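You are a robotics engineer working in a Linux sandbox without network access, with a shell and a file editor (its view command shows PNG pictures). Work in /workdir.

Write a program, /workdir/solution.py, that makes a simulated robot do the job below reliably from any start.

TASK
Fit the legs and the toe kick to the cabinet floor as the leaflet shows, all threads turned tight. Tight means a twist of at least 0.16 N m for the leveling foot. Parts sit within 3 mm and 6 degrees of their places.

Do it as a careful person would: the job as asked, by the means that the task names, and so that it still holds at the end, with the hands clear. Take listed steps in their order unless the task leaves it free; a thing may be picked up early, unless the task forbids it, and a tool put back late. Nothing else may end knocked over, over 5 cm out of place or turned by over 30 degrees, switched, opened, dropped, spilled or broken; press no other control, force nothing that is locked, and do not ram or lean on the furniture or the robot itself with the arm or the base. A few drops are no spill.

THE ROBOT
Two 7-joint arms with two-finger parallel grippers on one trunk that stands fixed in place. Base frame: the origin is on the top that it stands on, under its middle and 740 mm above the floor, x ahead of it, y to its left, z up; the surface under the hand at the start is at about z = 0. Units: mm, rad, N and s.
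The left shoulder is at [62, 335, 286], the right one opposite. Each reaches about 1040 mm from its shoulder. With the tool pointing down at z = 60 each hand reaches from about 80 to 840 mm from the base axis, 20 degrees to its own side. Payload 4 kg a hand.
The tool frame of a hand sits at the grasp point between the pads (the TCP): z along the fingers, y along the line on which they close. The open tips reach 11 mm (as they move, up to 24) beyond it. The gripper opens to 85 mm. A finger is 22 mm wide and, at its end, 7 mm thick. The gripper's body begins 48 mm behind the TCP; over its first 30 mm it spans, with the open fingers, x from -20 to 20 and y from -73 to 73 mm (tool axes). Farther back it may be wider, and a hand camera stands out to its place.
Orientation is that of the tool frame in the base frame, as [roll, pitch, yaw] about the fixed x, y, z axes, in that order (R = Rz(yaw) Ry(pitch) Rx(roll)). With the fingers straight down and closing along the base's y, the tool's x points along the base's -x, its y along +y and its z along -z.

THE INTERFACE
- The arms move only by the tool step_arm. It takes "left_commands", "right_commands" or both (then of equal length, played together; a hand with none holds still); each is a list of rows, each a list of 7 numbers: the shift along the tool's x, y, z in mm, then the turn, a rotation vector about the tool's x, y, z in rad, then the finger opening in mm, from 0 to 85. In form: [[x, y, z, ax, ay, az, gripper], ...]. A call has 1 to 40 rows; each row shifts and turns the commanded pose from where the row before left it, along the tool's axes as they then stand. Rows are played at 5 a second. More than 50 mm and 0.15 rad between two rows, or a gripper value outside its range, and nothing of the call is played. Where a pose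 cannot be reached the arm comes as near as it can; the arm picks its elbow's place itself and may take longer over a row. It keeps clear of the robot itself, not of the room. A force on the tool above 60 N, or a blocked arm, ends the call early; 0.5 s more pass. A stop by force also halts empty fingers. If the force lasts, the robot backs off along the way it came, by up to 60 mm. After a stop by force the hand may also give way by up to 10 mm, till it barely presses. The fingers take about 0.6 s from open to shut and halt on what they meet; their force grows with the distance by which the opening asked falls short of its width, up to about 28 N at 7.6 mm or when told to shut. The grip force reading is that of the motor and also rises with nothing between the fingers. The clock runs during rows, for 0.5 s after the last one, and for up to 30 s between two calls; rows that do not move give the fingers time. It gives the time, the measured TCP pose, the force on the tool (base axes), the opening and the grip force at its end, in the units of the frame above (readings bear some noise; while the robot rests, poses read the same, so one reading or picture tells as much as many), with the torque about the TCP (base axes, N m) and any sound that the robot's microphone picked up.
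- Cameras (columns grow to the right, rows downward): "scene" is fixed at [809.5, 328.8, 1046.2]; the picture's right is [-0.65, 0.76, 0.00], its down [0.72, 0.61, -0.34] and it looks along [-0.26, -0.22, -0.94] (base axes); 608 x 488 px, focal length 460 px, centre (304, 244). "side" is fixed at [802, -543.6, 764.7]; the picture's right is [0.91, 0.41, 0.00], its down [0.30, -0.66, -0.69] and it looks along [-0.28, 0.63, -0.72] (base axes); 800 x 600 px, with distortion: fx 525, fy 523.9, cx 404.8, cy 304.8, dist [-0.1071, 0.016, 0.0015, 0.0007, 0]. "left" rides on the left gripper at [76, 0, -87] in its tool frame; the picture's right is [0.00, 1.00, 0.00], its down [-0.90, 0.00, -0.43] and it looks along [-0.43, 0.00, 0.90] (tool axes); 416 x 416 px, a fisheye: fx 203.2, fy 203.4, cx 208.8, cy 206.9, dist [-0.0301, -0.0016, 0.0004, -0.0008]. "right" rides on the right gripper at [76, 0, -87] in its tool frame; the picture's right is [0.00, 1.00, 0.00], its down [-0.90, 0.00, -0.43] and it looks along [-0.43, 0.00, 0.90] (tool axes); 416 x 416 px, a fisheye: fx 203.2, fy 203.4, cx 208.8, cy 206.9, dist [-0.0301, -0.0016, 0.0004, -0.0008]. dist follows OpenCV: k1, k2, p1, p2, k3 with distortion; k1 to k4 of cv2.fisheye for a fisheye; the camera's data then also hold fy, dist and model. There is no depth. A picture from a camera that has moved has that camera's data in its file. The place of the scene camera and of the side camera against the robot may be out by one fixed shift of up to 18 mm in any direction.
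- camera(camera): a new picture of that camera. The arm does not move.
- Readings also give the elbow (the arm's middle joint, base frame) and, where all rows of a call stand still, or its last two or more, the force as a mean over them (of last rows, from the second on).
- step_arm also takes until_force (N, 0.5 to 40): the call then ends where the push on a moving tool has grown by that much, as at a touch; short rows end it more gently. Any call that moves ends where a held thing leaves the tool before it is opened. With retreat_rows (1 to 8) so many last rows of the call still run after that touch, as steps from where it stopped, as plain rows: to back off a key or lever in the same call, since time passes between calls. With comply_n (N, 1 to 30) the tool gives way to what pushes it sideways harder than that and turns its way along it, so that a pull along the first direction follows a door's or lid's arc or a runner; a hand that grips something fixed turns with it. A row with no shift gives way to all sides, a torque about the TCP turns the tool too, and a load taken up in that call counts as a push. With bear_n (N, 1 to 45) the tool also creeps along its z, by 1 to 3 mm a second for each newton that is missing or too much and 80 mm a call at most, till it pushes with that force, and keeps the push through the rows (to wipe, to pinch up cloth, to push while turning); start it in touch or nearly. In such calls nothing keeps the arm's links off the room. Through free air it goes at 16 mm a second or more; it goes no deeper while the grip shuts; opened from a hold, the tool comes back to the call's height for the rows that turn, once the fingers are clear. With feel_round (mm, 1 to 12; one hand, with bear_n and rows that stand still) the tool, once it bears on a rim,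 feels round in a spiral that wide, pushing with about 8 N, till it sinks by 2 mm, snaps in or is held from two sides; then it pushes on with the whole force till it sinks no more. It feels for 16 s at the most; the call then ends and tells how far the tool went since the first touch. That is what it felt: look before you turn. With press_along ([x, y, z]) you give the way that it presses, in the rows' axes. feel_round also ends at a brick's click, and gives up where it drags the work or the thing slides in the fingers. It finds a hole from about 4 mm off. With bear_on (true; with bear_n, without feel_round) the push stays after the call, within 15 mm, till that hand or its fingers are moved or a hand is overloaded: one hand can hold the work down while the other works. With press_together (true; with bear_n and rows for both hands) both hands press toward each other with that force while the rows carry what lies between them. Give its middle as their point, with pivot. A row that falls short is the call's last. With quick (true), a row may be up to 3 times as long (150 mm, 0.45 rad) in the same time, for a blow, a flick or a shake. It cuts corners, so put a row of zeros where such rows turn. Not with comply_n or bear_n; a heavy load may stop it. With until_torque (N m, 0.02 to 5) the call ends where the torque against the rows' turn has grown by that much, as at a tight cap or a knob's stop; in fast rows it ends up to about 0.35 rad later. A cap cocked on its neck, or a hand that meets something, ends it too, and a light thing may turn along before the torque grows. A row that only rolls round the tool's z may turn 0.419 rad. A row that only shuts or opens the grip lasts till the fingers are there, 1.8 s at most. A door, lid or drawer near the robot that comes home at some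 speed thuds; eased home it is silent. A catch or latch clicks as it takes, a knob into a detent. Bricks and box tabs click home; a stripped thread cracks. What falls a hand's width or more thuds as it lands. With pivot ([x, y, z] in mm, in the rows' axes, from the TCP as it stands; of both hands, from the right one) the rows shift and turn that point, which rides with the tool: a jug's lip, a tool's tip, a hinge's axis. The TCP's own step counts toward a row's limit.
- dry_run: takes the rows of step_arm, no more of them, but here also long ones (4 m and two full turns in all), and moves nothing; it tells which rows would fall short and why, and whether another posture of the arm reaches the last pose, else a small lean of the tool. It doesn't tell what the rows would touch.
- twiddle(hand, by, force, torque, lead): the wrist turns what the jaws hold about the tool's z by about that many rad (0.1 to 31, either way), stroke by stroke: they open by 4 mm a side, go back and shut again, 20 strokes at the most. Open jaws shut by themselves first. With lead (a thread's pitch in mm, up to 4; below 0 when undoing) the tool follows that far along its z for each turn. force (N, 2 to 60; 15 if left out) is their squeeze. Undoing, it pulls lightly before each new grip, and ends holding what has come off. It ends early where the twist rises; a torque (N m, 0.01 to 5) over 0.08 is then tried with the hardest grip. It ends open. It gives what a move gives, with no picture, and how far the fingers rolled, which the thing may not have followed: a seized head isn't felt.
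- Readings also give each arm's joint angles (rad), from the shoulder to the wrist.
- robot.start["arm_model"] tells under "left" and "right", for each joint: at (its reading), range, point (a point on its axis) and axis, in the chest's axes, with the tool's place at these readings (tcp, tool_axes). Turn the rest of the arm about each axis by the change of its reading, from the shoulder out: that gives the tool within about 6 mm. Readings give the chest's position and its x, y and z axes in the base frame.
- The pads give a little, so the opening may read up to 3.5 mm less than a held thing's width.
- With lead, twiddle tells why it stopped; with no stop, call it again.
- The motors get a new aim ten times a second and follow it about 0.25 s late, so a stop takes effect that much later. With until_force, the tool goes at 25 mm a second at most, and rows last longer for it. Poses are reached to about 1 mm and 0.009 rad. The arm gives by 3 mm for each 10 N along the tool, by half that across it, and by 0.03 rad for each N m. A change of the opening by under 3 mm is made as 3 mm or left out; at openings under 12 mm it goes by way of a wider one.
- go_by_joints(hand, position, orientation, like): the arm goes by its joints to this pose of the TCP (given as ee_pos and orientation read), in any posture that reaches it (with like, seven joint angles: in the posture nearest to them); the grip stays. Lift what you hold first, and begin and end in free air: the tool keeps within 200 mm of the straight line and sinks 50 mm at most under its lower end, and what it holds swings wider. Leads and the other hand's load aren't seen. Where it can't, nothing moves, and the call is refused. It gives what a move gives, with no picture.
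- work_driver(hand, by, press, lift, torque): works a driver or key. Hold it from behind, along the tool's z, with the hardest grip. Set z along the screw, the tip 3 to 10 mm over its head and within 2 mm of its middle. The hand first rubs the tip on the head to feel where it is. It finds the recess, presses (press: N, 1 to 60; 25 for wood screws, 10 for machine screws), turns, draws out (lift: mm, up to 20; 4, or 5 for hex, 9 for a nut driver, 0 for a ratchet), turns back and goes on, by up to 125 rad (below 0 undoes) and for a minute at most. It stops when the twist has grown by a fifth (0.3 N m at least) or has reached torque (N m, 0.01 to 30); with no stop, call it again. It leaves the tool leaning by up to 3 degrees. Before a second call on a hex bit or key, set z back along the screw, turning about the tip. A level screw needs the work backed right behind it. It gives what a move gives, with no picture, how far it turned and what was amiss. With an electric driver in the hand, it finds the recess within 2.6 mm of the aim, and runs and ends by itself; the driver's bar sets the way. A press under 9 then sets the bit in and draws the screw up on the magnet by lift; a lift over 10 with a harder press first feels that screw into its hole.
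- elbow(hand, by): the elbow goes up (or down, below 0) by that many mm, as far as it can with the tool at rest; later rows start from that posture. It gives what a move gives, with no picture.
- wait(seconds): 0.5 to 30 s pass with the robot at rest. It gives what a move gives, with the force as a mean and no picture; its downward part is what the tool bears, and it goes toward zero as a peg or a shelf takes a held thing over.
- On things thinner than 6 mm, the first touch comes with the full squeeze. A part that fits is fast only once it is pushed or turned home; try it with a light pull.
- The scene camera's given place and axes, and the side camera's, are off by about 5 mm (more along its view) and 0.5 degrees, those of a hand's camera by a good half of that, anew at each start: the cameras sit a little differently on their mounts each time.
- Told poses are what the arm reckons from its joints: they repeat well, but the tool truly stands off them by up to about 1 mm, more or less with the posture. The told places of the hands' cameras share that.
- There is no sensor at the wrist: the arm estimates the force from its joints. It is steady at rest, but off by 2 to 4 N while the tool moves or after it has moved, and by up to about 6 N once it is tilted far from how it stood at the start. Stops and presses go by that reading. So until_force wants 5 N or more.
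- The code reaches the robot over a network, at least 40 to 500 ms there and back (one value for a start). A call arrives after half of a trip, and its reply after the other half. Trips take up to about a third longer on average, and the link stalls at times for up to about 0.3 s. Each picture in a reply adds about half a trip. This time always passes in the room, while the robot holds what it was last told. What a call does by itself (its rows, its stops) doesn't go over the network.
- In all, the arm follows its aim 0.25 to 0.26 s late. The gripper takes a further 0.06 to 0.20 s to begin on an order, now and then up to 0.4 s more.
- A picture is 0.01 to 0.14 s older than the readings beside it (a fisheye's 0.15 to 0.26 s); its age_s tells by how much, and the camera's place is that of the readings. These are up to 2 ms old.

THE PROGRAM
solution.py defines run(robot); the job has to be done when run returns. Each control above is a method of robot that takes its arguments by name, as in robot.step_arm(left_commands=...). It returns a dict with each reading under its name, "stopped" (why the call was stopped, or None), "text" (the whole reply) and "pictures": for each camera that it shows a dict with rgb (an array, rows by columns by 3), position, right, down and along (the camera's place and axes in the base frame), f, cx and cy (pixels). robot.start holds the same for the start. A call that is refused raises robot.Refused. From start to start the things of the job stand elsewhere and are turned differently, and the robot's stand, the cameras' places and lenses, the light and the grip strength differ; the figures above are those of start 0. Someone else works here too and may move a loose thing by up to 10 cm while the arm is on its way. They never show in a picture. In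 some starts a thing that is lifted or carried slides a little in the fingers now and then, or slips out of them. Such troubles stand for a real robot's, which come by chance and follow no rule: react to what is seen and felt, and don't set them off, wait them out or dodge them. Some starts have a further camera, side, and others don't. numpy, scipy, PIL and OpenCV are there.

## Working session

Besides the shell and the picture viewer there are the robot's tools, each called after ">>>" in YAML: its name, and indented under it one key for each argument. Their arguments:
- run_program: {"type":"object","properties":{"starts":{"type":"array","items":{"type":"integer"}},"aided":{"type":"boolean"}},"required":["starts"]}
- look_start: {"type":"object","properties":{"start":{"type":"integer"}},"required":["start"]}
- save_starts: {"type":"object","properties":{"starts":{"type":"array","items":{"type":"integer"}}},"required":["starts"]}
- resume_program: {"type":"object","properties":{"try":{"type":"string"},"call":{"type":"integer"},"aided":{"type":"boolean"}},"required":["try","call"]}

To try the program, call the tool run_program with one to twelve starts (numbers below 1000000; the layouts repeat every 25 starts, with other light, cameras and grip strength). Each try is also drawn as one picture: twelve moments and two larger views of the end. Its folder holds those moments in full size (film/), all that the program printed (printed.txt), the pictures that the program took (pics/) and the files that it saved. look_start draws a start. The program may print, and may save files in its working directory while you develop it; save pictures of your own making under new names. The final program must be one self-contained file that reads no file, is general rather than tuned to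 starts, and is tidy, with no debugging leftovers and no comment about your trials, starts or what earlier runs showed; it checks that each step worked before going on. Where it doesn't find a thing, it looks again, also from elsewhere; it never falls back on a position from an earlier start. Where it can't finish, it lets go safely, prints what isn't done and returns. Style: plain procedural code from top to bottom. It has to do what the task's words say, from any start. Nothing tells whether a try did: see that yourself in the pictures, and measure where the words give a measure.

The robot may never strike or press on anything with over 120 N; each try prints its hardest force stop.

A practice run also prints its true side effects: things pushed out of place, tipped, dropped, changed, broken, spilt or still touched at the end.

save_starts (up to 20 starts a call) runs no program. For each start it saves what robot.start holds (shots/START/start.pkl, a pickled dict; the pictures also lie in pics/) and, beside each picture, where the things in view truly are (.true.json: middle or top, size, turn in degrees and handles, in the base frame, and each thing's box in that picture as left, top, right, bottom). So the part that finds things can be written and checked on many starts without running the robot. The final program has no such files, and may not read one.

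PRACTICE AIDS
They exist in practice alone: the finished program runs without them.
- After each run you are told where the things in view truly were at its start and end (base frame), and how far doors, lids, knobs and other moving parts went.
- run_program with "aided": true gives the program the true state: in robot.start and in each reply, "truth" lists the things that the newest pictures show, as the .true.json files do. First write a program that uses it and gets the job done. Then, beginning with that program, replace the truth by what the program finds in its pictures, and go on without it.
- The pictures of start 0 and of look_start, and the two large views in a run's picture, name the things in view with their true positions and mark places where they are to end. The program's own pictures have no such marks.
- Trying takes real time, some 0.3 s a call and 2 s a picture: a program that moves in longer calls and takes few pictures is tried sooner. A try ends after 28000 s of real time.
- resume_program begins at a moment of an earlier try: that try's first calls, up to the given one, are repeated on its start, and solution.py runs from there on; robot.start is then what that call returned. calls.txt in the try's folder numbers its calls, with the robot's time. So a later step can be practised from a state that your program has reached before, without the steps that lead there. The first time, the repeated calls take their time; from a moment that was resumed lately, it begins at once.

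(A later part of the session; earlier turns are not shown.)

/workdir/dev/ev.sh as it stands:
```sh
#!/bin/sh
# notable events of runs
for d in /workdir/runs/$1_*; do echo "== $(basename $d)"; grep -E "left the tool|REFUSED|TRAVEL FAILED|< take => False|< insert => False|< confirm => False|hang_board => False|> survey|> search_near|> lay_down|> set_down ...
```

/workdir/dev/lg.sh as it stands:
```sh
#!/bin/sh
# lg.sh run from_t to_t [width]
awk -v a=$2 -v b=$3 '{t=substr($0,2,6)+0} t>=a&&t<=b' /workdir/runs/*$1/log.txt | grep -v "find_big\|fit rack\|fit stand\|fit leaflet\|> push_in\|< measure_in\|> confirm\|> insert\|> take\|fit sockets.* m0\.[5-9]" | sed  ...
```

>>> run_program:
  starts: [158,159,160,161,162,163,164,165,166,167,168,169]

```text
start 158: the program ran to its end; ended at 1310 s after 486 calls; force stops 0; side effects: none; picture: runs/040_start158/film.png
truly, at the start (base frame, mm): cabinet floor middle [484.0, -28.0, 23.0], turned 91.0 degrees; leg tube middle [355.0, -386.0, 45.0], turned -56.0 degrees; leg tube middle [648.0, -242.0, 45.0], turned 169.0 degrees; leg tube middle [465.0, -365.0, 49.0], turned 90.0 degrees; leg tube middle [587.0, -488.0, 45.0], turned 99.0 degrees; toe kick ring middle [598.0, 390.0, 44.0], turned 90.0 degrees; toe kick ring middle [513.0, 390.0, 44.0], turned 90.0 degrees; toe kick board middle [385.0, 295.0, 77.0], turned 90.0 degrees; leveling foot middle [430.0, 519.0, 21.0], turned -20.0 degrees; leveling foot middle [663.0, 326.0, 25.0], turned 18.0 degrees; leveling foot middle [289.0, 275.0, 21.0], turned 112.0 degrees; leveling foot middle [515.0, 305.0, 27.0], turned 90.0 degrees; cabinet leg leaflet middle [207.0, -30.0, 133.0], turned 92.0 degrees; leg stand middle [510.0, -320.0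, 10.0], turned 90.0 degrees; foot rack middle [500.0, 305.0, 26.0], turned 90.0 degrees
truly, at the end (base frame, mm): cabinet floor middle [484.0, -28.0, 23.0], turned 91.0 degrees; leg tube middle [413.0, -134.0, 63.0], turned -88.0 degrees; leg tube middle [555.0, 78.0, 63.0], turned -180.0 degrees; leg tube middle [557.0, -132.0, 63.0], turned -180.0 degrees; leg tube middle [411.0, 76.0, 63.0], turned 180.0 degrees; toe kick ring middle [562.0, 78.0, 50.0], turned 91.0 degrees; toe kick ring middle [565.0, -132.0, 50.0], turned 91.0 degrees; toe kick board middle [595.0, -26.0, 61.0], turned 91.0 degrees; leveling foot middle [557.0, -132.0, 101.0], turned -15.0 degrees; leveling foot middle [411.0, 76.0, 101.0], turned 134.0 degrees; leveling foot middle [555.0, 78.0, 101.0], turned -135.0 degrees; leveling foot middle [413.0, -134.0, 101.0], turned 77.0 degrees; foot rack middle [500.0, 305.0, 26.0], turned 90.0 degrees; leg stand middle [510.0, -320.0, 10.0], turned 90.0 degrees
time 1310.1 calls 486 cpu 134

start 159: the program ran to its end; ended at 1137 s after 405 calls; force stops 0; side effects: none; picture: runs/040_start159/film.png
truly, at the start (base frame, mm): cabinet floor middle [510.0, 30.0, 23.0], turned 90.0 degrees; leg tube middle [482.0, -151.0, 45.0], turned -174.0 degrees; leg tube middle [555.0, -225.0, 49.0], turned 90.0 degrees; leg tube middle [465.0, -315.0, 49.0], turned 90.0 degrees; leg tube middle [650.0, -195.0, 45.0], turned 61.0 degrees; toe kick ring middle [598.0, 440.0, 44.0], turned 90.0 degrees; toe kick ring middle [513.0, 440.0, 44.0], turned 90.0 degrees; toe kick board middle [385.0, 345.0, 77.0], turned 90.0 degrees; leveling foot middle [600.0, 270.0, 27.0], turned 90.0 degrees; leveling foot middle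 [565.0, 555.0, 21.0], turned 158.0 degrees; leveling foot middle [515.0, 270.0, 27.0], turned 90.0 degrees; leveling foot middle [515.0, 355.0, 27.0], turned 90.0 degrees; foot rack middle [500.0, 355.0, 26.0], turned 90.0 degrees; cabinet leg leaflet middle [206.0, -7.0, 133.0], turned 84.0 degrees; leg stand middle [510.0, -270.0, 10.0], turned 90.0 degrees
truly, at the end (base frame, mm): cabinet floor middle [510.0, 30.0, 23.0], turned 90.0 degrees; leg tube middle [582.0, -75.0, 63.0], turned 179.0 degrees; leg tube middle [438.0, 135.0, 63.0], turned 179.0 degrees; leg tube middle [438.0, -75.0, 63.0], turned -179.0 degrees; leg tube middle [582.0, 135.0, 63.0], turned 90.0 degrees; toe kick ring middle [590.0, 135.0, 50.0], turned 90.0 degrees; toe kick ring middle [591.0, -75.0, 50.0], turned 90.0 degrees; toe kick board middle [622.0, 30.0, 61.0], turned 90.0 degrees; leveling foot middle [438.0, 135.0, 101.0], turned 74.0 degrees; leveling foot middle [438.0, -75.0, 101.0], turned 60.0 degrees; leveling foot middle [582.0, -75.0, 101.0], turned 74.0 degrees; leveling foot middle [582.0, 135.0, 101.0], turned 75.0 degrees; foot rack middle [500.0, 355.0, 26.0], turned 90.0 degrees; leg stand middle [510.0, -270.0, 10.0], turned 90.0 degrees
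time 1136.7 calls 405 cpu 80

start 160: the program ran to its end; ended at 1117 s after 399 calls; force stops 0; side effects: none; picture: runs/040_start160/film.png
truly, at the start (base frame, mm): cabinet floor middle [510.0, -20.0, 23.0], turned 90.0 degrees; leg tube middle [431.0, -204.0, 45.0], turned 84.0 degrees; leg tube middle [500.0, -458.0, 45.0], turned -61.0 degrees; leg tube middle [465.0, -365.0, 49.0], turned 90.0 degrees; leg tube middle [534.0, -203.0, 45.0], turned -111.0 degrees; toe kick ring middle [597.0, 390.0, 44.0], turned 90.0 degrees; toe kick ring middle [512.0, 390.0, 44.0], turned 90.0 degrees; toe kick board middle [385.0, 295.0, 77.0], turned 90.0 degrees; leveling foot middle [661.0, 278.0, 26.0], turned 77.0 degrees; leveling foot middle [628.0, 479.0, 21.0], turned -88.0 degrees; leveling foot middle [485.0, 484.0, 21.0], turned -104.0 degrees; leveling foot middle [515.0, 305.0, 27.0], turned 90.0 degrees; foot rack middle [500.0, 305.0, 26.0], turned 90.0 degrees; cabinet leg leaflet middle [217.0, -29.0, 133.0], turned 94.0 degrees; leg stand middle [510.0, -320.0, 10.0], turned 90.0 degrees
truly, at the end (base frame, mm): cabinet floor middle [510.0, -20.0, 23.0], turned 90.0 degrees; leg tube middle [438.0, -125.0, 63.0], turned 89.0 degrees; leg tube middle [582.0, 85.0, 63.0], turned -91.0 degrees; leg tube middle [582.0, -125.0, 63.0], turned 89.0 degrees; leg tube middle [437.0, 84.0, 63.0], turned 0.0 degrees; toe kick ring middle [590.0, 85.0, 50.0], turned 90.0 degrees; toe kick ring middle [590.0, -125.0, 50.0], turned 90.0 degrees; toe kick board middle [622.0, -20.0, 61.0], turned 90.0 degrees; leveling foot middle [582.0, 85.0, 101.0], turned 74.0 degrees; leveling foot middle [438.0, -125.0, 101.0], turned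 149.0 degrees; leveling foot middle [582.0, -125.0, 101.0], turned 104.0 degrees; leveling foot middle [437.0, 84.0, 101.0], turned 75.0 degrees; foot rack middle [500.0, 305.0, 26.0], turned 90.0 degrees; leg stand middle [510.0, -320.0, 10.0], turned 90.0 degrees
time 1117.3 calls 399 cpu 83

start 161: the program ran to its end; ended at 1074 s after 401 calls; force stops 0; side effects: none; picture: runs/040_start161/film.png
truly, at the start (base frame, mm): cabinet floor middle [437.0, -34.0, 23.0], turned 92.0 degrees; leg tube middle [605.0, -277.0, 45.0], turned 32.0 degrees; leg tube middle [627.0, -132.0, 45.0], turned 91.0 degrees; leg tube middle [415.0, -365.0, 49.0], turned 90.0 degrees; leg tube middle [323.0, -376.0, 45.0], turned 105.0 degrees; toe kick ring middle [547.0, 390.0, 44.0], turned 90.0 degrees; toe kick ring middle [462.0, 390.0, 44.0], turned 90.0 degrees; toe kick board middle [335.0, 295.0, 77.0], turned 90.0 degrees; leveling foot middle [207.0, 271.0, 21.0], turned 158.0 degrees; leveling foot middle [550.0, 305.0, 27.0], turned 90.0 degrees; leveling foot middle [465.0, 220.0, 27.0], turned 90.0 degrees; leveling foot middle [465.0, 305.0, 27.0], turned 90.0 degrees; foot rack middle [450.0, 305.0, 26.0], turned 90.0 degrees; leg stand middle [460.0, -320.0, 10.0], turned 90.0 degrees; cabinet leg leaflet middle [165.0, -23.0, 133.0], turned 90.0 degrees
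truly, at the end (base frame, mm): cabinet floor middle [436.0, -34.0, 23.0], turned 92.0 degrees; leg tube middle [361.0, 68.0, 63.0], turned 90.0 degrees; leg tube middle [505.0, 73.0, 63.0], turned 92.0 degrees; leg tube middle [512.0, -137.0, 63.0], turned -178.0 degrees; leg tube middle [368.0, -142.0, 63.0], turned 92.0 degrees; toe kick ring middle [520.0, -136.0, 50.0], turned 92.0 degrees; toe kick ring middle [512.0, 74.0, 50.0], turned 92.0 degrees; toe kick board middle [547.0, -29.0, 61.0], turned 92.0 degrees; leveling foot middle [361.0, 68.0, 101.0], turned 120.0 degrees; leveling foot middle [512.0, -137.0, 101.0], turned -44.0 degrees; leveling foot middle [368.0, -142.0, 101.0], turned 92.0 degrees; leveling foot middle [505.0, 73.0, 101.0], turned 77.0 degrees; foot rack middle [450.0, 305.0, 26.0], turned 90.0 degrees; leg stand middle [460.0, -320.0, 10.0], turned 90.0 degrees
time 1073.8 calls 401 cpu 81

start 162: the program ran to its end; ended at 1057 s after 404 calls; force stops 0; side effects: none; picture: runs/040_start162/film.png
truly, at the start (base frame, mm): cabinet floor middle [500.0, 65.0, 23.0], turned 91.0 degrees; leg tube middle [285.0, -231.0, 45.0], turned -70.0 degrees; leg tube middle [654.0, -181.0, 45.0], turned 118.0 degrees; leg tube middle [461.0, -267.0, 49.0], turned 91.0 degrees; leg tube middle [653.0, -264.0, 45.0], turned -35.0 degrees; toe kick ring middle [598.0, 490.0, 44.0], turned 90.0 degrees; toe kick ring middle [513.0, 490.0, 44.0], turned 90.0 degrees; toe kick board middle [385.0, 395.0, 77.0], turned 90.0 degrees; leveling foot middle [600.0, 320.0, 27.0], turned 90.0 degrees; leveling foot middle [467.0, 571.0, 21.0], turned 171.0 degrees; leveling foot middle [515.0, 320.0, 27.0], turned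 90.0 degrees; leveling foot middle [515.0, 405.0, 27.0], turned 90.0 degrees; cabinet leg leaflet middle [184.0, 48.0, 133.0], turned 97.0 degrees; foot rack middle [500.0, 405.0, 26.0], turned 90.0 degrees; leg stand middle [505.0, -222.0, 10.0], turned 91.0 degrees
truly, at the end (base frame, mm): cabinet floor middle [500.0, 65.0, 23.0], turned 91.0 degrees; leg tube middle [429.0, -41.0, 63.0], turned -89.0 degrees; leg tube middle [570.0, 171.0, 63.0], turned 91.0 degrees; leg tube middle [573.0, -39.0, 63.0], turned -179.0 degrees; leg tube middle [426.0, 169.0, 63.0], turned 92.0 degrees; toe kick ring middle [579.0, 171.0, 50.0], turned 91.0 degrees; toe kick ring middle [581.0, -39.0, 50.0], turned 91.0 degrees; toe kick board middle [611.0, 66.0, 61.0], turned 91.0 degrees; leveling foot middle [573.0, -39.0, 101.0], turned 77.0 degrees; leveling foot middle [429.0, -41.0, 101.0], turned 18.0 degrees; leveling foot middle [570.0, 171.0, 101.0], turned 75.0 degrees; leveling foot middle [426.0, 169.0, 101.0], turned 92.0 degrees; foot rack middle [500.0, 405.0, 26.0], turned 90.0 degrees; leg stand middle [505.0, -222.0, 10.0], turned 91.0 degrees
time 1056.5 calls 404 cpu 80

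start 163: the program ran to its end; ended at 1207 s after 402 calls; force stops 0; side effects: none; picture: runs/040_start163/film.png
truly, at the start (base frame, mm): cabinet floor middle [510.0, -20.0, 23.0], turned 90.0 degrees; leg tube middle [483.0, -515.0, 45.0], turned -103.0 degrees; leg tube middle [596.0, -208.0, 45.0], turned -4.0 degrees; leg tube middle [465.0, -365.0, 49.0], turned 90.0 degrees; leg tube middle [650.0, -312.0, 45.0], turned 138.0 degrees; toe kick ring middle [598.0, 390.0, 44.0], turned 90.0 degrees; toe kick ring middle [513.0, 390.0, 44.0], turned 90.0 degrees; toe kick board middle [385.0, 295.0, 77.0], turned 90.0 degrees; leveling foot middle [600.0, 220.0, 27.0], turned 90.0 degrees; leveling foot middle [684.0, 500.0, 21.0], turned -115.0 degrees; leveling foot middle [541.0, 478.0, 21.0], turned -54.0 degrees; leveling foot middle [515.0, 305.0, 27.0], turned 90.0 degrees; cabinet leg leaflet middle [216.0, 16.0, 133.0], turned 93.0 degrees; foot rack middle [500.0, 305.0, 26.0], turned 90.0 degrees; leg stand middle [510.0, -320.0, 10.0], turned 90.0 degrees
truly, at the end (base frame, mm): cabinet floor middle [510.0, -20.0, 23.0], turned 90.0 degrees; leg tube middle [438.0, 85.0, 63.0], turned -2.0 degrees; leg tube middle [438.0, -125.0, 63.0], turned -1.0 degrees; leg tube middle [582.0, -125.0, 63.0], turned -180.0 degrees; leg tube middle [582.0, 85.0, 63.0], turned 178.0 degrees; toe kick ring middle [589.0, -125.0, 50.0], turned 90.0 degrees; toe kick ring middle [590.0, 85.0, 50.0], turned 90.0 degrees; toe kick board middle [621.0, -20.0, 61.0], turned 90.0 degrees; leveling foot middle [438.0, 85.0, 101.0], turned 73.0 degrees; leveling foot middle [438.0, -125.0, 101.0], turned 104.0 degrees; leveling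 foot middle [582.0, -125.0, 101.0], turned 165.0 degrees; leveling foot middle [582.0, 85.0, 101.0], turned 72.0 degrees; foot rack middle [500.0, 305.0, 26.0], turned 90.0 degrees; leg stand middle [510.0, -320.0, 10.0], turned 90.0 degrees
time 1206.8 calls 402 cpu 83

start 164: the program ran to its end; ended at 1213 s after 446 calls; force stops 0; side effects: none; picture: runs/040_start164/film.png
truly, at the start (base frame, mm): cabinet floor middle [510.0, -20.0, 23.0], turned 90.0 degrees; leg tube middle [637.0, -306.0, 45.0], turned 11.0 degrees; leg tube middle [676.0, -224.0, 45.0], turned 80.0 degrees; leg tube middle [461.0, -343.0, 49.0], turned 94.0 degrees; leg tube middle [679.0, 16.0, 45.0], turned 13.0 degrees; toe kick ring middle [597.0, 390.0, 44.0], turned 90.0 degrees; toe kick ring middle [512.0, 390.0, 44.0], turned 90.0 degrees; toe kick board middle [385.0, 295.0, 77.0], turned 90.0 degrees; leveling foot middle [541.0, 519.0, 21.0], turned -162.0 degrees; leveling foot middle [600.0, 305.0, 27.0], turned 90.0 degrees; leveling foot middle [315.0, 249.0, 24.0], turned -96.0 degrees; leveling foot middle [515.0, 305.0, 27.0], turned 90.0 degrees; cabinet leg leaflet middle [199.0, -48.0, 133.0], turned 80.0 degrees; leg stand middle [503.0, -295.0, 10.0], turned 94.0 degrees; foot rack middle [500.0, 305.0, 26.0], turned 90.0 degrees
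truly, at the end (base frame, mm): cabinet floor middle [510.0, -20.0, 23.0], turned 90.0 degrees; leg tube middle [438.0, 85.0, 63.0], turned 89.0 degrees; leg tube middle [582.0, 85.0, 63.0], turned 90.0 degrees; leg tube middle [438.0, -125.0, 63.0], turned 180.0 degrees; leg tube middle [582.0, -125.0, 63.0], turned 0.0 degrees; toe kick ring middle [590.0, -125.0, 50.0], turned 90.0 degrees; toe kick ring middle [590.0, 85.0, 50.0], turned 90.0 degrees; toe kick board middle [621.0, -20.0, 61.0], turned 90.0 degrees; leveling foot middle [582.0, -125.0, 101.0], turned 76.0 degrees; leveling foot middle [438.0, -125.0, 101.0], turned -55.0 degrees; leveling foot middle [438.0, 85.0, 101.0], turned -151.0 degrees; leveling foot middle [582.0, 85.0, 101.0], turned 76.0 degrees; foot rack middle [500.0, 305.0, 26.0], turned 90.0 degrees; leg stand middle [503.0, -295.0, 10.0], turned 94.0 degrees
time 1213.4 calls 446 cpu 184

start 165: the program ran to its end; ended at 1138 s after 417 calls; force stops 0; side effects: none; picture: runs/040_start165/film.png
truly, at the start (base frame, mm): cabinet floor middle [505.0, -23.0, 23.0], turned 91.0 degrees; leg tube middle [308.0, -267.0, 45.0], turned -69.0 degrees; leg tube middle [643.0, -337.0, 45.0], turned -173.0 degrees; leg tube middle [465.0, -365.0, 49.0], turned 90.0 degrees; leg tube middle [517.0, -542.0, 45.0], turned 3.0 degrees; toe kick ring middle [598.0, 390.0, 44.0], turned 90.0 degrees; toe kick ring middle [513.0, 390.0, 44.0], turned 90.0 degrees; toe kick board middle [385.0, 295.0, 77.0], turned 90.0 degrees; leveling foot middle [585.0, 508.0, 21.0], turned -146.0 degrees; leveling foot middle [514.0, 220.0, 27.0], turned 126.0 degrees; leveling foot middle [401.0, 492.0, 21.0], turned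 88.0 degrees; leveling foot middle [515.0, 305.0, 27.0], turned 90.0 degrees; foot rack middle [500.0, 305.0, 26.0], turned 90.0 degrees; cabinet leg leaflet middle [185.0, -12.0, 133.0], turned 87.0 degrees; leg stand middle [510.0, -320.0, 10.0], turned 90.0 degrees
truly, at the end (base frame, mm): cabinet floor middle [505.0, -23.0, 23.0], turned 91.0 degrees; leg tube middle [435.0, -128.0, 63.0], turned -89.0 degrees; leg tube middle [576.0, 83.0, 63.0], turned 179.0 degrees; leg tube middle [578.0, -127.0, 63.0], turned -179.0 degrees; leg tube middle [432.0, 81.0, 63.0], turned 89.0 degrees; toe kick ring middle [583.0, 83.0, 50.0], turned 91.0 degrees; toe kick ring middle [586.0, -127.0, 50.0], turned 90.0 degrees; toe kick board middle [616.0, -23.0, 61.0], turned 91.0 degrees; leveling foot middle [435.0, -128.0, 101.0], turned 60.0 degrees; leveling foot middle [576.0, 83.0, 101.0], turned 133.0 degrees; leveling foot middle [432.0, 81.0, 101.0], turned -61.0 degrees; leveling foot middle [578.0, -127.0, 101.0], turned -12.0 degrees; foot rack middle [500.0, 305.0, 26.0], turned 90.0 degrees; leg stand middle [510.0, -320.0, 10.0], turned 90.0 degrees
time 1137.7 calls 417 cpu 84

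start 166: the program ran to its end; ended at 1091 s after 412 calls; force stops 0; side effects: none; picture: runs/040_start166/film.png
truly, at the start (base frame, mm): cabinet floor middle [510.0, -20.0, 23.0], turned 90.0 degrees; leg tube middle [647.0, -243.0, 45.0], turned -70.0 degrees; leg tube middle [397.0, -484.0, 45.0], turned 59.0 degrees; leg tube middle [465.0, -365.0, 49.0], turned 90.0 degrees; leg tube middle [256.0, -246.0, 45.0], turned -140.0 degrees; toe kick ring middle [598.0, 390.0, 44.0], turned 90.0 degrees; toe kick ring middle [513.0, 390.0, 44.0], turned 90.0 degrees; toe kick board middle [385.0, 295.0, 77.0], turned 90.0 degrees; leveling foot middle [520.0, 511.0, 21.0], turned -1.0 degrees; leveling foot middle [599.0, 500.0, 21.0], turned -15.0 degrees; leveling foot middle [515.0, 220.0, 27.0], turned 90.0 degrees; leveling foot middle [515.0, 305.0, 27.0], turned 90.0 degrees; foot rack middle [500.0, 305.0, 26.0], turned 90.0 degrees; cabinet leg leaflet middle [202.0, 19.0, 133.0], turned 89.0 degrees; leg stand middle [510.0, -320.0, 10.0], turned 90.0 degrees
truly, at the end (base frame, mm): cabinet floor middle [510.0, -20.0, 23.0], turned 90.0 degrees; leg tube middle [582.0, 85.0, 63.0], turned -89.0 degrees; leg tube middle [582.0, -125.0, 63.0], turned 90.0 degrees; leg tube middle [438.0, 85.0, 63.0], turned 178.0 degrees; leg tube middle [438.0, -125.0, 63.0], turned 179.0 degrees; toe kick ring middle [589.0, 85.0, 50.0], turned 90.0 degrees; toe kick ring middle [590.0, -125.0, 50.0], turned 89.0 degrees; toe kick board middle [620.0, -21.0, 61.0], turned 90.0 degrees; leveling foot middle [438.0, -125.0, 101.0], turned -136.0 degrees; leveling foot middle [582.0, -125.0, 101.0], turned -135.0 degrees; leveling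 foot middle [438.0, 85.0, 101.0], turned 73.0 degrees; leveling foot middle [582.0, 85.0, 101.0], turned 76.0 degrees; foot rack middle [500.0, 305.0, 26.0], turned 90.0 degrees; leg stand middle [510.0, -320.0, 10.0], turned 90.0 degrees
time 1090.6 calls 412 cpu 83

start 167: the program ran to its end; ended at 1254 s after 426 calls; force stops 0; side effects: none; picture: runs/040_start167/film.png
truly, at the start (base frame, mm): cabinet floor middle [512.0, -41.0, 23.0], turned 87.0 degrees; leg tube middle [657.0, -254.0, 45.0], turned -160.0 degrees; leg tube middle [334.0, -388.0, 45.0], turned -37.0 degrees; leg tube middle [465.0, -365.0, 49.0], turned 90.0 degrees; leg tube middle [440.0, -514.0, 45.0], turned -39.0 degrees; toe kick ring middle [598.0, 390.0, 44.0], turned 90.0 degrees; toe kick ring middle [513.0, 390.0, 44.0], turned 90.0 degrees; toe kick board middle [385.0, 295.0, 77.0], turned 90.0 degrees; leveling foot middle [675.0, 332.0, 21.0], turned -53.0 degrees; leveling foot middle [596.0, 489.0, 21.0], turned 164.0 degrees; leveling foot middle [515.0, 220.0, 27.0], turned 90.0 degrees; leveling foot middle [515.0, 305.0, 27.0], turned 90.0 degrees; foot rack middle [500.0, 305.0, 26.0], turned 90.0 degrees; cabinet leg leaflet middle [215.0, -22.0, 133.0], turned 87.0 degrees; leg stand middle [510.0, -320.0, 10.0], turned 90.0 degrees
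truly, at the end (base frame, mm): cabinet floor middle [512.0, -41.0, 23.0], turned 87.0 degrees; leg tube middle [590.0, 59.0, 63.0], turned -93.0 degrees; leg tube middle [433.0, -142.0, 63.0], turned -3.0 degrees; leg tube middle [577.0, -150.0, 63.0], turned 177.0 degrees; leg tube middle [446.0, 68.0, 63.0], turned 87.0 degrees; toe kick ring middle [584.0, -151.0, 50.0], turned 86.0 degrees; toe kick ring middle [598.0, 59.0, 50.0], turned 86.0 degrees; toe kick board middle [622.0, -49.0, 61.0], turned 86.0 degrees; leveling foot middle [577.0, -150.0, 101.0], turned -104.0 degrees; leveling foot middle [433.0, -142.0, 101.0], turned 42.0 degrees; leveling foot middle [446.0, 68.0, 101.0], turned 72.0 degrees; leveling foot middle [590.0, 59.0, 101.0], turned 75.0 degrees; foot rack middle [500.0, 305.0, 26.0], turned 90.0 degrees; leg stand middle [510.0, -320.0, 10.0], turned 90.0 degrees
time 1253.9 calls 426 cpu 85

start 168: the program ran to its end; ended at 1348 s after 521 calls; force stops 0; side effects: none; picture: runs/040_start168/film.png
truly, at the start (base frame, mm): cabinet floor middle [499.0, -51.0, 23.0], turned 91.0 degrees; leg tube middle [655.0, -260.0, 45.0], turned -58.0 degrees; leg tube middle [567.0, -494.0, 45.0], turned 14.0 degrees; leg tube middle [465.0, -365.0, 49.0], turned 90.0 degrees; leg tube middle [239.0, -274.0, 45.0], turned 10.0 degrees; toe kick ring middle [591.0, 389.0, 44.0], turned 90.0 degrees; toe kick ring middle [506.0, 389.0, 44.0], turned 90.0 degrees; toe kick board middle [378.0, 295.0, 77.0], turned 90.0 degrees; leveling foot middle [485.0, 529.0, 21.0], turned 166.0 degrees; leveling foot middle [695.0, 184.0, 21.0], turned -131.0 degrees; leveling foot middle [507.0, 219.0, 27.0], turned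 90.0 degrees; leveling foot middle [508.0, 304.0, 27.0], turned 90.0 degrees; foot rack middle [493.0, 304.0, 26.0], turned 90.0 degrees; leg stand middle [510.0, -320.0, 10.0], turned 90.0 degrees; cabinet leg leaflet middle [186.0, -18.0, 133.0], turned 88.0 degrees
truly, at the end (base frame, mm): cabinet floor middle [500.0, -51.0, 23.0], turned 91.0 degrees; leg tube middle [569.0, 56.0, 63.0], turned -90.0 degrees; leg tube middle [425.0, 52.0, 63.0], turned 91.0 degrees; leg tube middle [574.0, -154.0, 63.0], turned 90.0 degrees; leg tube middle [430.0, -157.0, 63.0], turned 0.0 degrees; toe kick ring middle [581.0, -154.0, 50.0], turned 91.0 degrees; toe kick ring middle [577.0, 56.0, 50.0], turned 91.0 degrees; toe kick board middle [610.0, -48.0, 61.0], turned 91.0 degrees; leveling foot middle [569.0, 56.0, 101.0], turned -120.0 degrees; leveling foot middle [430.0, -157.0, 101.0], turned 106.0 degrees; leveling foot middle [574.0, -154.0, 101.0], turned 136.0 degrees; leveling foot middle [425.0, 52.0, 101.0], turned 76.0 degrees; foot rack middle [493.0, 304.0, 26.0], turned 90.0 degrees; leg stand middle [510.0, -320.0, 10.0], turned 90.0 degrees
time 1348.2 calls 521 cpu 188

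start 169: the program ran to its end; ended at 1603 s after 567 calls; force stops 0; side effects: none; picture: runs/040_start169/film.png
truly, at the start (base frame, mm): cabinet floor middle [500.0, 19.0, 23.0], turned 90.0 degrees; leg tube middle [252.0, -237.0, 45.0], turned 158.0 degrees; leg tube middle [277.0, -333.0, 45.0], turned -17.0 degrees; leg tube middle [465.0, -315.0, 49.0], turned 90.0 degrees; leg tube middle [655.0, -233.0, 45.0], turned -37.0 degrees; toe kick ring middle [598.0, 440.0, 44.0], turned 90.0 degrees; toe kick ring middle [513.0, 440.0, 44.0], turned 90.0 degrees; toe kick board middle [385.0, 345.0, 77.0], turned 90.0 degrees; leveling foot middle [508.0, 564.0, 21.0], turned -52.0 degrees; leveling foot middle [689.0, 380.0, 24.0], turned -87.0 degrees; leveling foot middle [307.0, 286.0, 24.0], turned -100.0 degrees; leveling foot middle [515.0, 355.0, 27.0], turned 90.0 degrees; foot rack middle [500.0, 355.0, 26.0], turned 90.0 degrees; leg stand middle [510.0, -270.0, 10.0], turned 90.0 degrees; cabinet leg leaflet middle [182.0, 46.0, 133.0], turned 92.0 degrees
truly, at the end (base frame, mm): cabinet floor middle [500.0, 19.0, 23.0], turned 90.0 degrees; leg tube middle [428.0, -86.0, 63.0], turned -180.0 degrees; leg tube middle [573.0, -86.0, 63.0], turned 0.0 degrees; leg tube middle [428.0, 124.0, 63.0], turned 179.0 degrees; leg tube middle [572.0, 124.0, 63.0], turned -90.0 degrees; toe kick ring middle [581.0, 124.0, 50.0], turned 90.0 degrees; toe kick ring middle [581.0, -86.0, 50.0], turned 90.0 degrees; toe kick board middle [612.0, 20.0, 61.0], turned 90.0 degrees; leveling foot middle [428.0, -86.0, 101.0], turned -165.0 degrees; leveling foot middle [572.0, 124.0, 101.0], turned 179.0 degrees; leveling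 foot middle [428.0, 124.0, 101.0], turned 56.0 degrees; leveling foot middle [573.0, -86.0, 101.0], turned 74.0 degrees; foot rack middle [500.0, 355.0, 26.0], turned 90.0 degrees; leg stand middle [510.0, -270.0, 10.0], turned 90.0 degrees
time 1602.8 calls 567 cpu 319
```

```bash
cd /workdir; dev/ev.sh 040 150 14; echo; for r in 033 040; do echo "== $r"; for d in runs/${r}_*; do echo "$(basename $d) tight $(grep -c 'rose to the torque' $d/log.txt) feel $(grep -c feel_round $d/log.txt) pushins $(grep -c '> push_in' $d/log.txt) lowers $(grep -c '< lower' $d/log.txt) boardstands $(grep -c 'fit ring 1.*' <(sed -n '/> hang_board/,$p' $d/log.txt)) boardfeel $(sed -n '/> hang_board/,$p' $d/log.txt | grep -c feel_round) $(sed -n '/> hang_board/,$p' $d/log.txt | grep 'fit board 1' | grep -o ' m[01]\.[0-9]*' | head -3 | tr -d '\n')"; done; done
```

```text
== 040_start158
[ 293.5 #125] * step_arm right {} p [ 464.7 -364.8 154. ] F [2.5 0.3 1.8] w 0.0 dt1.7 stopped in row 7 (right hand): the held thing left the tool
[ 302.8 #131] > search_near right tube(465.8 -365.0 73.4|y-180.0 t0.6) [view view]
[ 537.8 #270] > search_near left foot(660.7 325.4 2.9|y3.2 t7.3) [view view]
[1046.5 #395] > lay_down foot(654.0 325.9 87.9|y86.2 t61.7) plan<left w48 o72 cost4.3 lean60>
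== 040_start159
== 040_start160
== 040_start161
== 040_start162
== 040_start163
== 040_start164
[ 974.8 #364] > lay_down foot(336.0 245.7 104.5|y-101.0 t90.0) plan<right w48 o72 cost10.3 lean90>
== 040_start165
[ 403.3 #199] * step_arm left {} p [588.6 388.5 109.5] F [-0.5 -0.2 -1.2] w 0.0 dt1.3 stopped in row 5 (left hand): the held thing left the tool
[ 412.4 #205] > search_near left ring(589.3 389.3 83.6|y-0.1 t2.3) [view view]
== 040_start166
== 040_start167
== 040_start168
[ 381.1 #201] > search_near left ring(572.8 -153.9 40.0|y1.4 t0.0) [view view]
[ 710.0 #342] > search_near left foot(484.3 528.1 0.9|y0.9 t0.7) [view view]
[1099.3 #435] > lay_down foot(550.6 468.5 121.7|y179.4 t179.8) plan<left w19 o43 cost12.6 lean120>
== 040_start169
[ 218.3 #79] * go_by_joints right {} p [574.1 76.4 247.6] F [-2.2 2.6 0.4] w 0.0 dt4.4 heard: thud stopped (right hand): the held thing left the tool
[ 228.4 #85] > search_near right tube(573.6 76.6 166.6|y8.2 t0.2) [view view]
[ 972.2 #368] > lay_down foot(669.1 378.5 103.6|y95.2 t89.2) plan<left w48 o72 cost6.1 lean90>
[1021.2 #392] REFUSED go_by_joints it found no way there; nothing moved
[1245.7 #431] > lay_down foot(328.8 282.2 103.9|y-97.5 t90.0) plan<right w48 o72 cost10.2 lean90>
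[1276.0 #442] > search_near right foot(620.0 -422.1 6.9|y1.8 t61.0) [view view]
[1495.7 #508] > set_down board(627.3 17.3 50.5|y0.1 t0.1) plan<left w12 o36 cost0.3 lean0> (391.5 343.5 31.0|y-0.1 t0.1)
[1513.0 #519] > search_near left board(392.2 343.5 65.8|y-0.2 t0.2) [view view]

== 033
033_start134 tight 4 feel 0 pushins 10 lowers 29 boardstands 1 boardfeel 0  m0.59
033_start135 tight 4 feel 0 pushins 10 lowers 29 boardstands 1 boardfeel 0  m0.69
033_start136 tight 4 feel 0 pushins 10 lowers 30 boardstands 1 boardfeel 0  m0.69
033_start137 tight 4 feel 1 pushins 10 lowers 30 boardstands 1 boardfeel 0  m0.76
033_start138 tight 4 feel 2 pushins 11 lowers 43 boardstands 1 boardfeel 0  m0.52
033_start139 tight 4 feel 2 pushins 10 lowers 32 boardstands 1 boardfeel 0  m0.62
033_start140 tight 4 feel 1 pushins 10 lowers 28 boardstands 1 boardfeel 0  m0.67
033_start141 tight 4 feel 2 pushins 10 lowers 31 boardstands 1 boardfeel 0  m0.70
033_start142 tight 4 feel 0 pushins 10 lowers 31 boardstands 1 boardfeel 0  m0.39
033_start143 tight 4 feel 2 pushins 10 lowers 29 boardstands 1 boardfeel 0  m0.59
033_start144 tight 4 feel 1 pushins 10 lowers 34 boardstands 1 boardfeel 0  m0.60
033_start145 tight 4 feel 0 pushins 10 lowers 30 boardstands 1 boardfeel 0  m0.70
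== 040
040_start158 tight 4 feel 1 pushins 11 lowers 40 boardstands 1 boardfeel 0  m0.71
040_start159 tight 4 feel 1 pushins 10 lowers 33 boardstands 1 boardfeel 0  m0.77
040_start160 tight 4 feel 1 pushins 10 lowers 28 boardstands 1 boardfeel 0  m0.66
040_start161 tight 4 feel 1 pushins 10 lowers 28 boardstands 1 boardfeel 0  m0.59
040_start162 tight 4 feel 0 pushins 10 lowers 33 boardstands 1 boardfeel 0  m0.58
040_start163 tight 4 feel 0 pushins 10 lowers 31 boardstands 1 boardfeel 0  m0.51
040_start164 tight 4 feel 0 pushins 10 lowers 37 boardstands 1 boardfeel 0  m0.65
040_start165 tight 4 feel 1 pushins 10 lowers 30 boardstands 1 boardfeel 0  m0.57
040_start166 tight 4 feel 2 pushins 10 lowers 30 boardstands 1 boardfeel 1  m0.61
040_start167 tight 4 feel 6 pushins 13 lowers 35 boardstands 1 boardfeel 0  m0.54
040_start168 tight 4 feel 0 pushins 12 lowers 48 boardstands 1 boardfeel 0  m0.54
040_start169 tight 4 feel 4 pushins 11 lowers 42 boardstands 3 boardfeel 0  m0.77 m0.73
```

View /workdir/runs/040_start169/film.png

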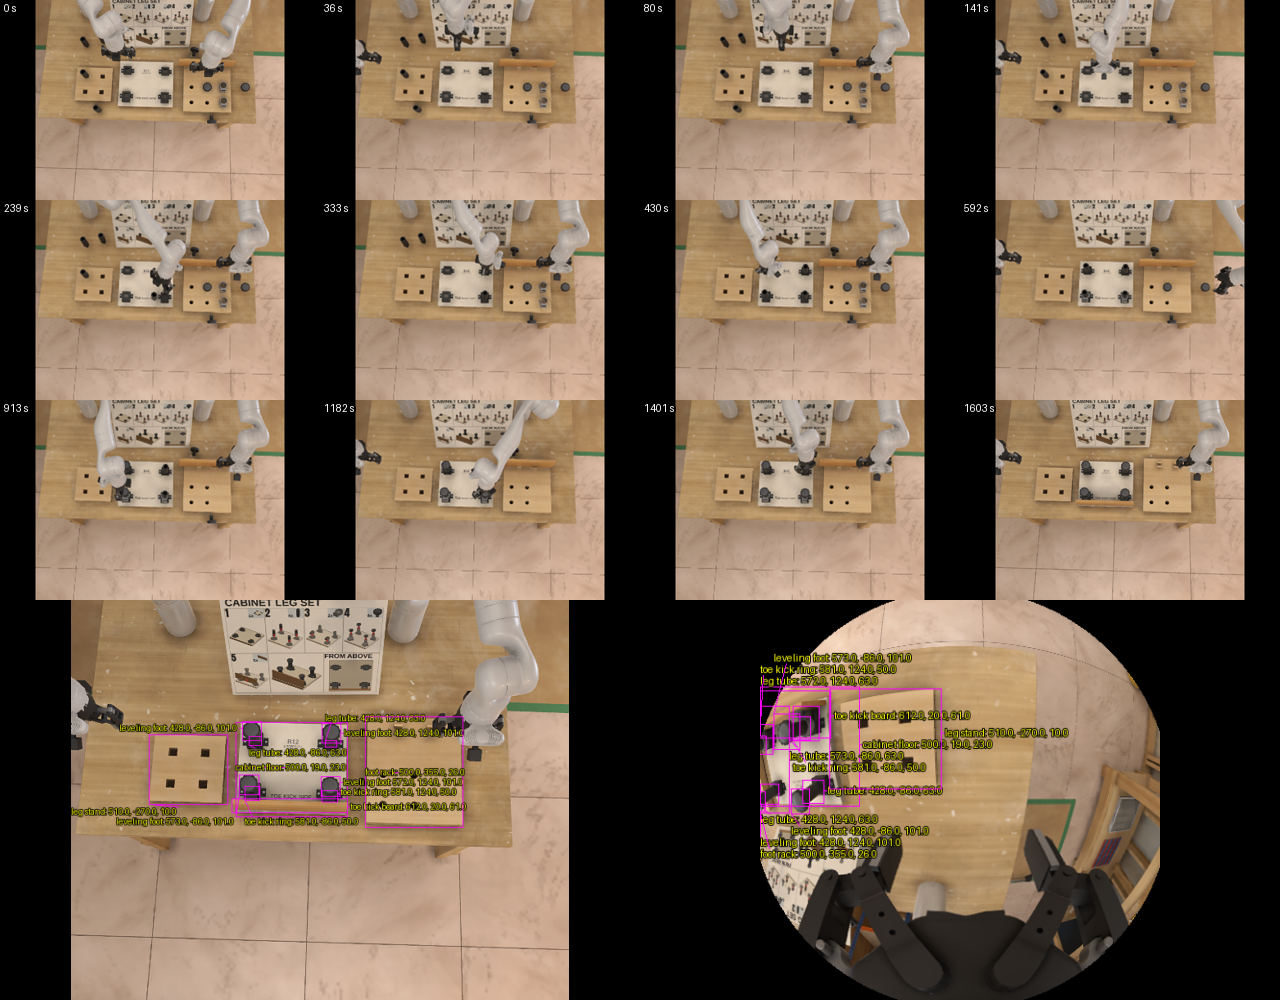

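```bash
cd /workdir; dev/lg.sh 040_start169 1460 1530 200; echo; echo =====168; dev/lg.sh 040_start168 330 420 190 | head -70
```

```text
[1471.7 #495] fit board 1 (392.2 344.3 31.2|y-0.1 t0.1) m0.69 d [0.7 0.8 0.2] 
[1479.5 #499] < take => True
[1479.5 #499] > hang_board board(391.9 343.8 111.1|y-0.0 t0.4) plan<left w12 o36 cost0.3 lean0>
[1492.0 #506] * left {'until_force': 6} p [627.4 17.8 123.7] F [0.9 1.2 0.2] w 11.9 dt1.5 row 4: TOUCH
[1492.0 #506] lower 2 6 => 44.49
[1495.7 #508] < hang_board => False
[1495.7 #508] > set_down board(627.3 17.3 50.5|y0.1 t0.1) plan<left w12 o36 cost0.3 lean0> (391.5 343.5 31.0|y-0.1 t0.1)
[1505.3 #513] * left {'until_force': 7} p [391.9 343.8 139. ] F [0.5 2.7 2.1] w 11.9 dt1.2 row 3: TOUCH
[1505.3 #513] lower 3 7 => 44.79
[1508.3 #515] > inspect left board(392.2 343.5 65.8|y-0.2 t0.2)
[1513.0 #519] refine board 2 (391.2 344.8 61.1|y-0.3 t0.3) m0.32 d [-0.9 1.3 -4.7] 
[1513.0 #519] > search_near left board(392.2 343.5 65.8|y-0.2 t0.2) [view view]
[1521.7 #523] identify [358. 358. 55.] board(390.5 342.9 33.5|y-0.4 t0.1) m0.65 p0.59 
[1521.7 #523] > search_legs [387.26 343.48 108.28] 70
[1521.7 #523] > fit_part board 0
[1521.7 #523] < choose board 0 => [board(390.5 342.9 33.5|y-0.4 t0.1) plan<left w12 o36 cost0.3 lean0> True]
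[1521.7 #523] > inspect left board(390.5 342.9 33.5|y-0.4 t0.1)

=====168
[334.4 #171] fit ring 1 (582.0 387.5 34.0|y-0.3 t2.1) m0.77 d [-1. -0.4 -0.1] 
[342.6 #176] < take => True
[349.2 #180] refine held ring 1 (531.6 -154.4 141.7|y1.5 t1.2) m0.66 d [0. 0.1 -1. ] 
[349.2 #180] refine held ring 1 (531.4 -154.4 142.1|y1.5 t2.1) m0.74 d [-0.2 0.2 -0.7] 
[349.2 #180] refine held ring 1 (531.6 -154.4 141.2|y1.5 t1.1) m0.69 d [-0.9 0.1 3.4] 
[349.2 #180] refine held ring 1 (534.1 -155.0 135.1|y1.1 t0.7) m0.20 d [0.7 -0.6 2.2] 
[349.2 #180] refine held ring 1 (534.4 -155.0 136.6|y2.4 t9.0) m0.51 d [0.7 -0.5 5.7] 
[349.2 #180] refine held ring 1 (533.8 -154.7 136.7|y2.2 t8.1) m0.54 d [-2.9 -0.4 -7. ] 
[349.2 #180] refine held ring 1 (531.0 -154.5 142.6|y1.6 t3.3) m0.67 d [4.6 0.2 -0.7] 
[349.2 #180] fit tube 1 (573.4 -154.2 17.4|y1.4 t0.7) m0.71 d [0. -0. -0.] 
[355.4 #184] lower 2 6 => 3.60
[356.9 #185] * left {'until_force': 9} p [570.4 -154.3 128.6] F [1.4 -1. 2.7] w 40.9 dt1.5 row 4: TOUCH
[356.9 #185] lower 4 9 => 50.40
[358.7 #186] * left {'until_force': 8} p [570.3 -154.5 128.2] F [2. -0.1 2.4] w 40.9 dt1.8 row 6: TOUCH
[358.7 #186] lower 2 8 => 61.02
[360.1 #187] * left {'until_force': 9} p [570.3 -154.3 128. ] F [1.3 -0.7 0. ] w 40.9 dt1.4 row 4: TOUCH
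[360.1 #187] lower 4 9 => 49.81
[361.6 #188] * left {'until_force': 8} p [570.2 -154.6 127.9] F [2.8 -0.2 1.3] w 40.9 dt1.5 row 5: TOUCH
[361.6 #188] lower 2 8 => 60.68
[363.0 #189] * left {'until_force': 9} p [569.5 -154. 127.2] F [0.3 -0.4 0.6] w 40.9 dt1.4 row 4: TOUCH
[363.0 #189] lower 4 9 => 48.97
[364.9 #190] * left {'until_force': 8} p [570. -155. 125.7] F [1.5 -0.4 1.5] w 40.9 dt1.9 row 6: TOUCH
[364.9 #190] lower 2 8 => 58.48
[364.9 #190] < push_in => 56.48
[367.9 #192] < insert => True
[367.9 #193] fit ring 1 (573.1 -153.0 41.0|y1.7 t0.9) m0.33 d [0.4 0.5 1. ] 
[371.2 #195] fit ring 2 (573.0 -153.0 40.5|y2.5 t0.7) m0.21 d [0.4 0.6 0.5] 
[374.6 #197] fit sockets 3 (498.0 -50.5 0.0|y1.4 t0.0) m0.46 d [0.1 -0.3 0. ] 
[374.6 #197] fit ring 3 (573.4 -153.4 41.5|y1.0 t0.8) m0.16 d [0.6 0.5 1.5] 
[374.6 #197] < confirm => False
[374.6 #197] > inspect left ring(572.8 -153.9 40.0|y1.4 t0.0)
[381.1 #201] refine ring 2 (573.8 -151.1 41.6|y2.9 t8.0) m0.22 d [1.1 2.8 1.6] 
[381.1 #201] > search_near left ring(572.8 -153.9 40.0|y1.4 t0.0) [view view]
[381.1 #201] identify [465. -151. 63.] None 
[381.1 #201] identify [547. -163. 56.] None 
[381.1 #201] identify [594. -148. 68.] None 
[381.1 #201] identify [568. -187. 55.] None 
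[381.1 #201] identify [582. 16. 61.] None 
[381.1 #201] identify [562. -260. 48.] None 
[381.1 #201] > search_legs [580.23 -153.73 50. ] 70
[403.3 #210] on_leg ring 1 (572.2 -153.9 97.9|y0.9 t12.7) m0.85 
[403.3 #210] > fit_part ring 1
[403.3 #210] < choose ring 1 => [ring(572.2 -153.9 97.9|y0.9 t12.7) plan<right w41 o65 cost0.4 lean0> True]
[416.2 #213] fit ring 1 (571.8 -153.5 98.0|y1.2 t12.7) m0.80 d [-0.5 0.4 0.1] 
```

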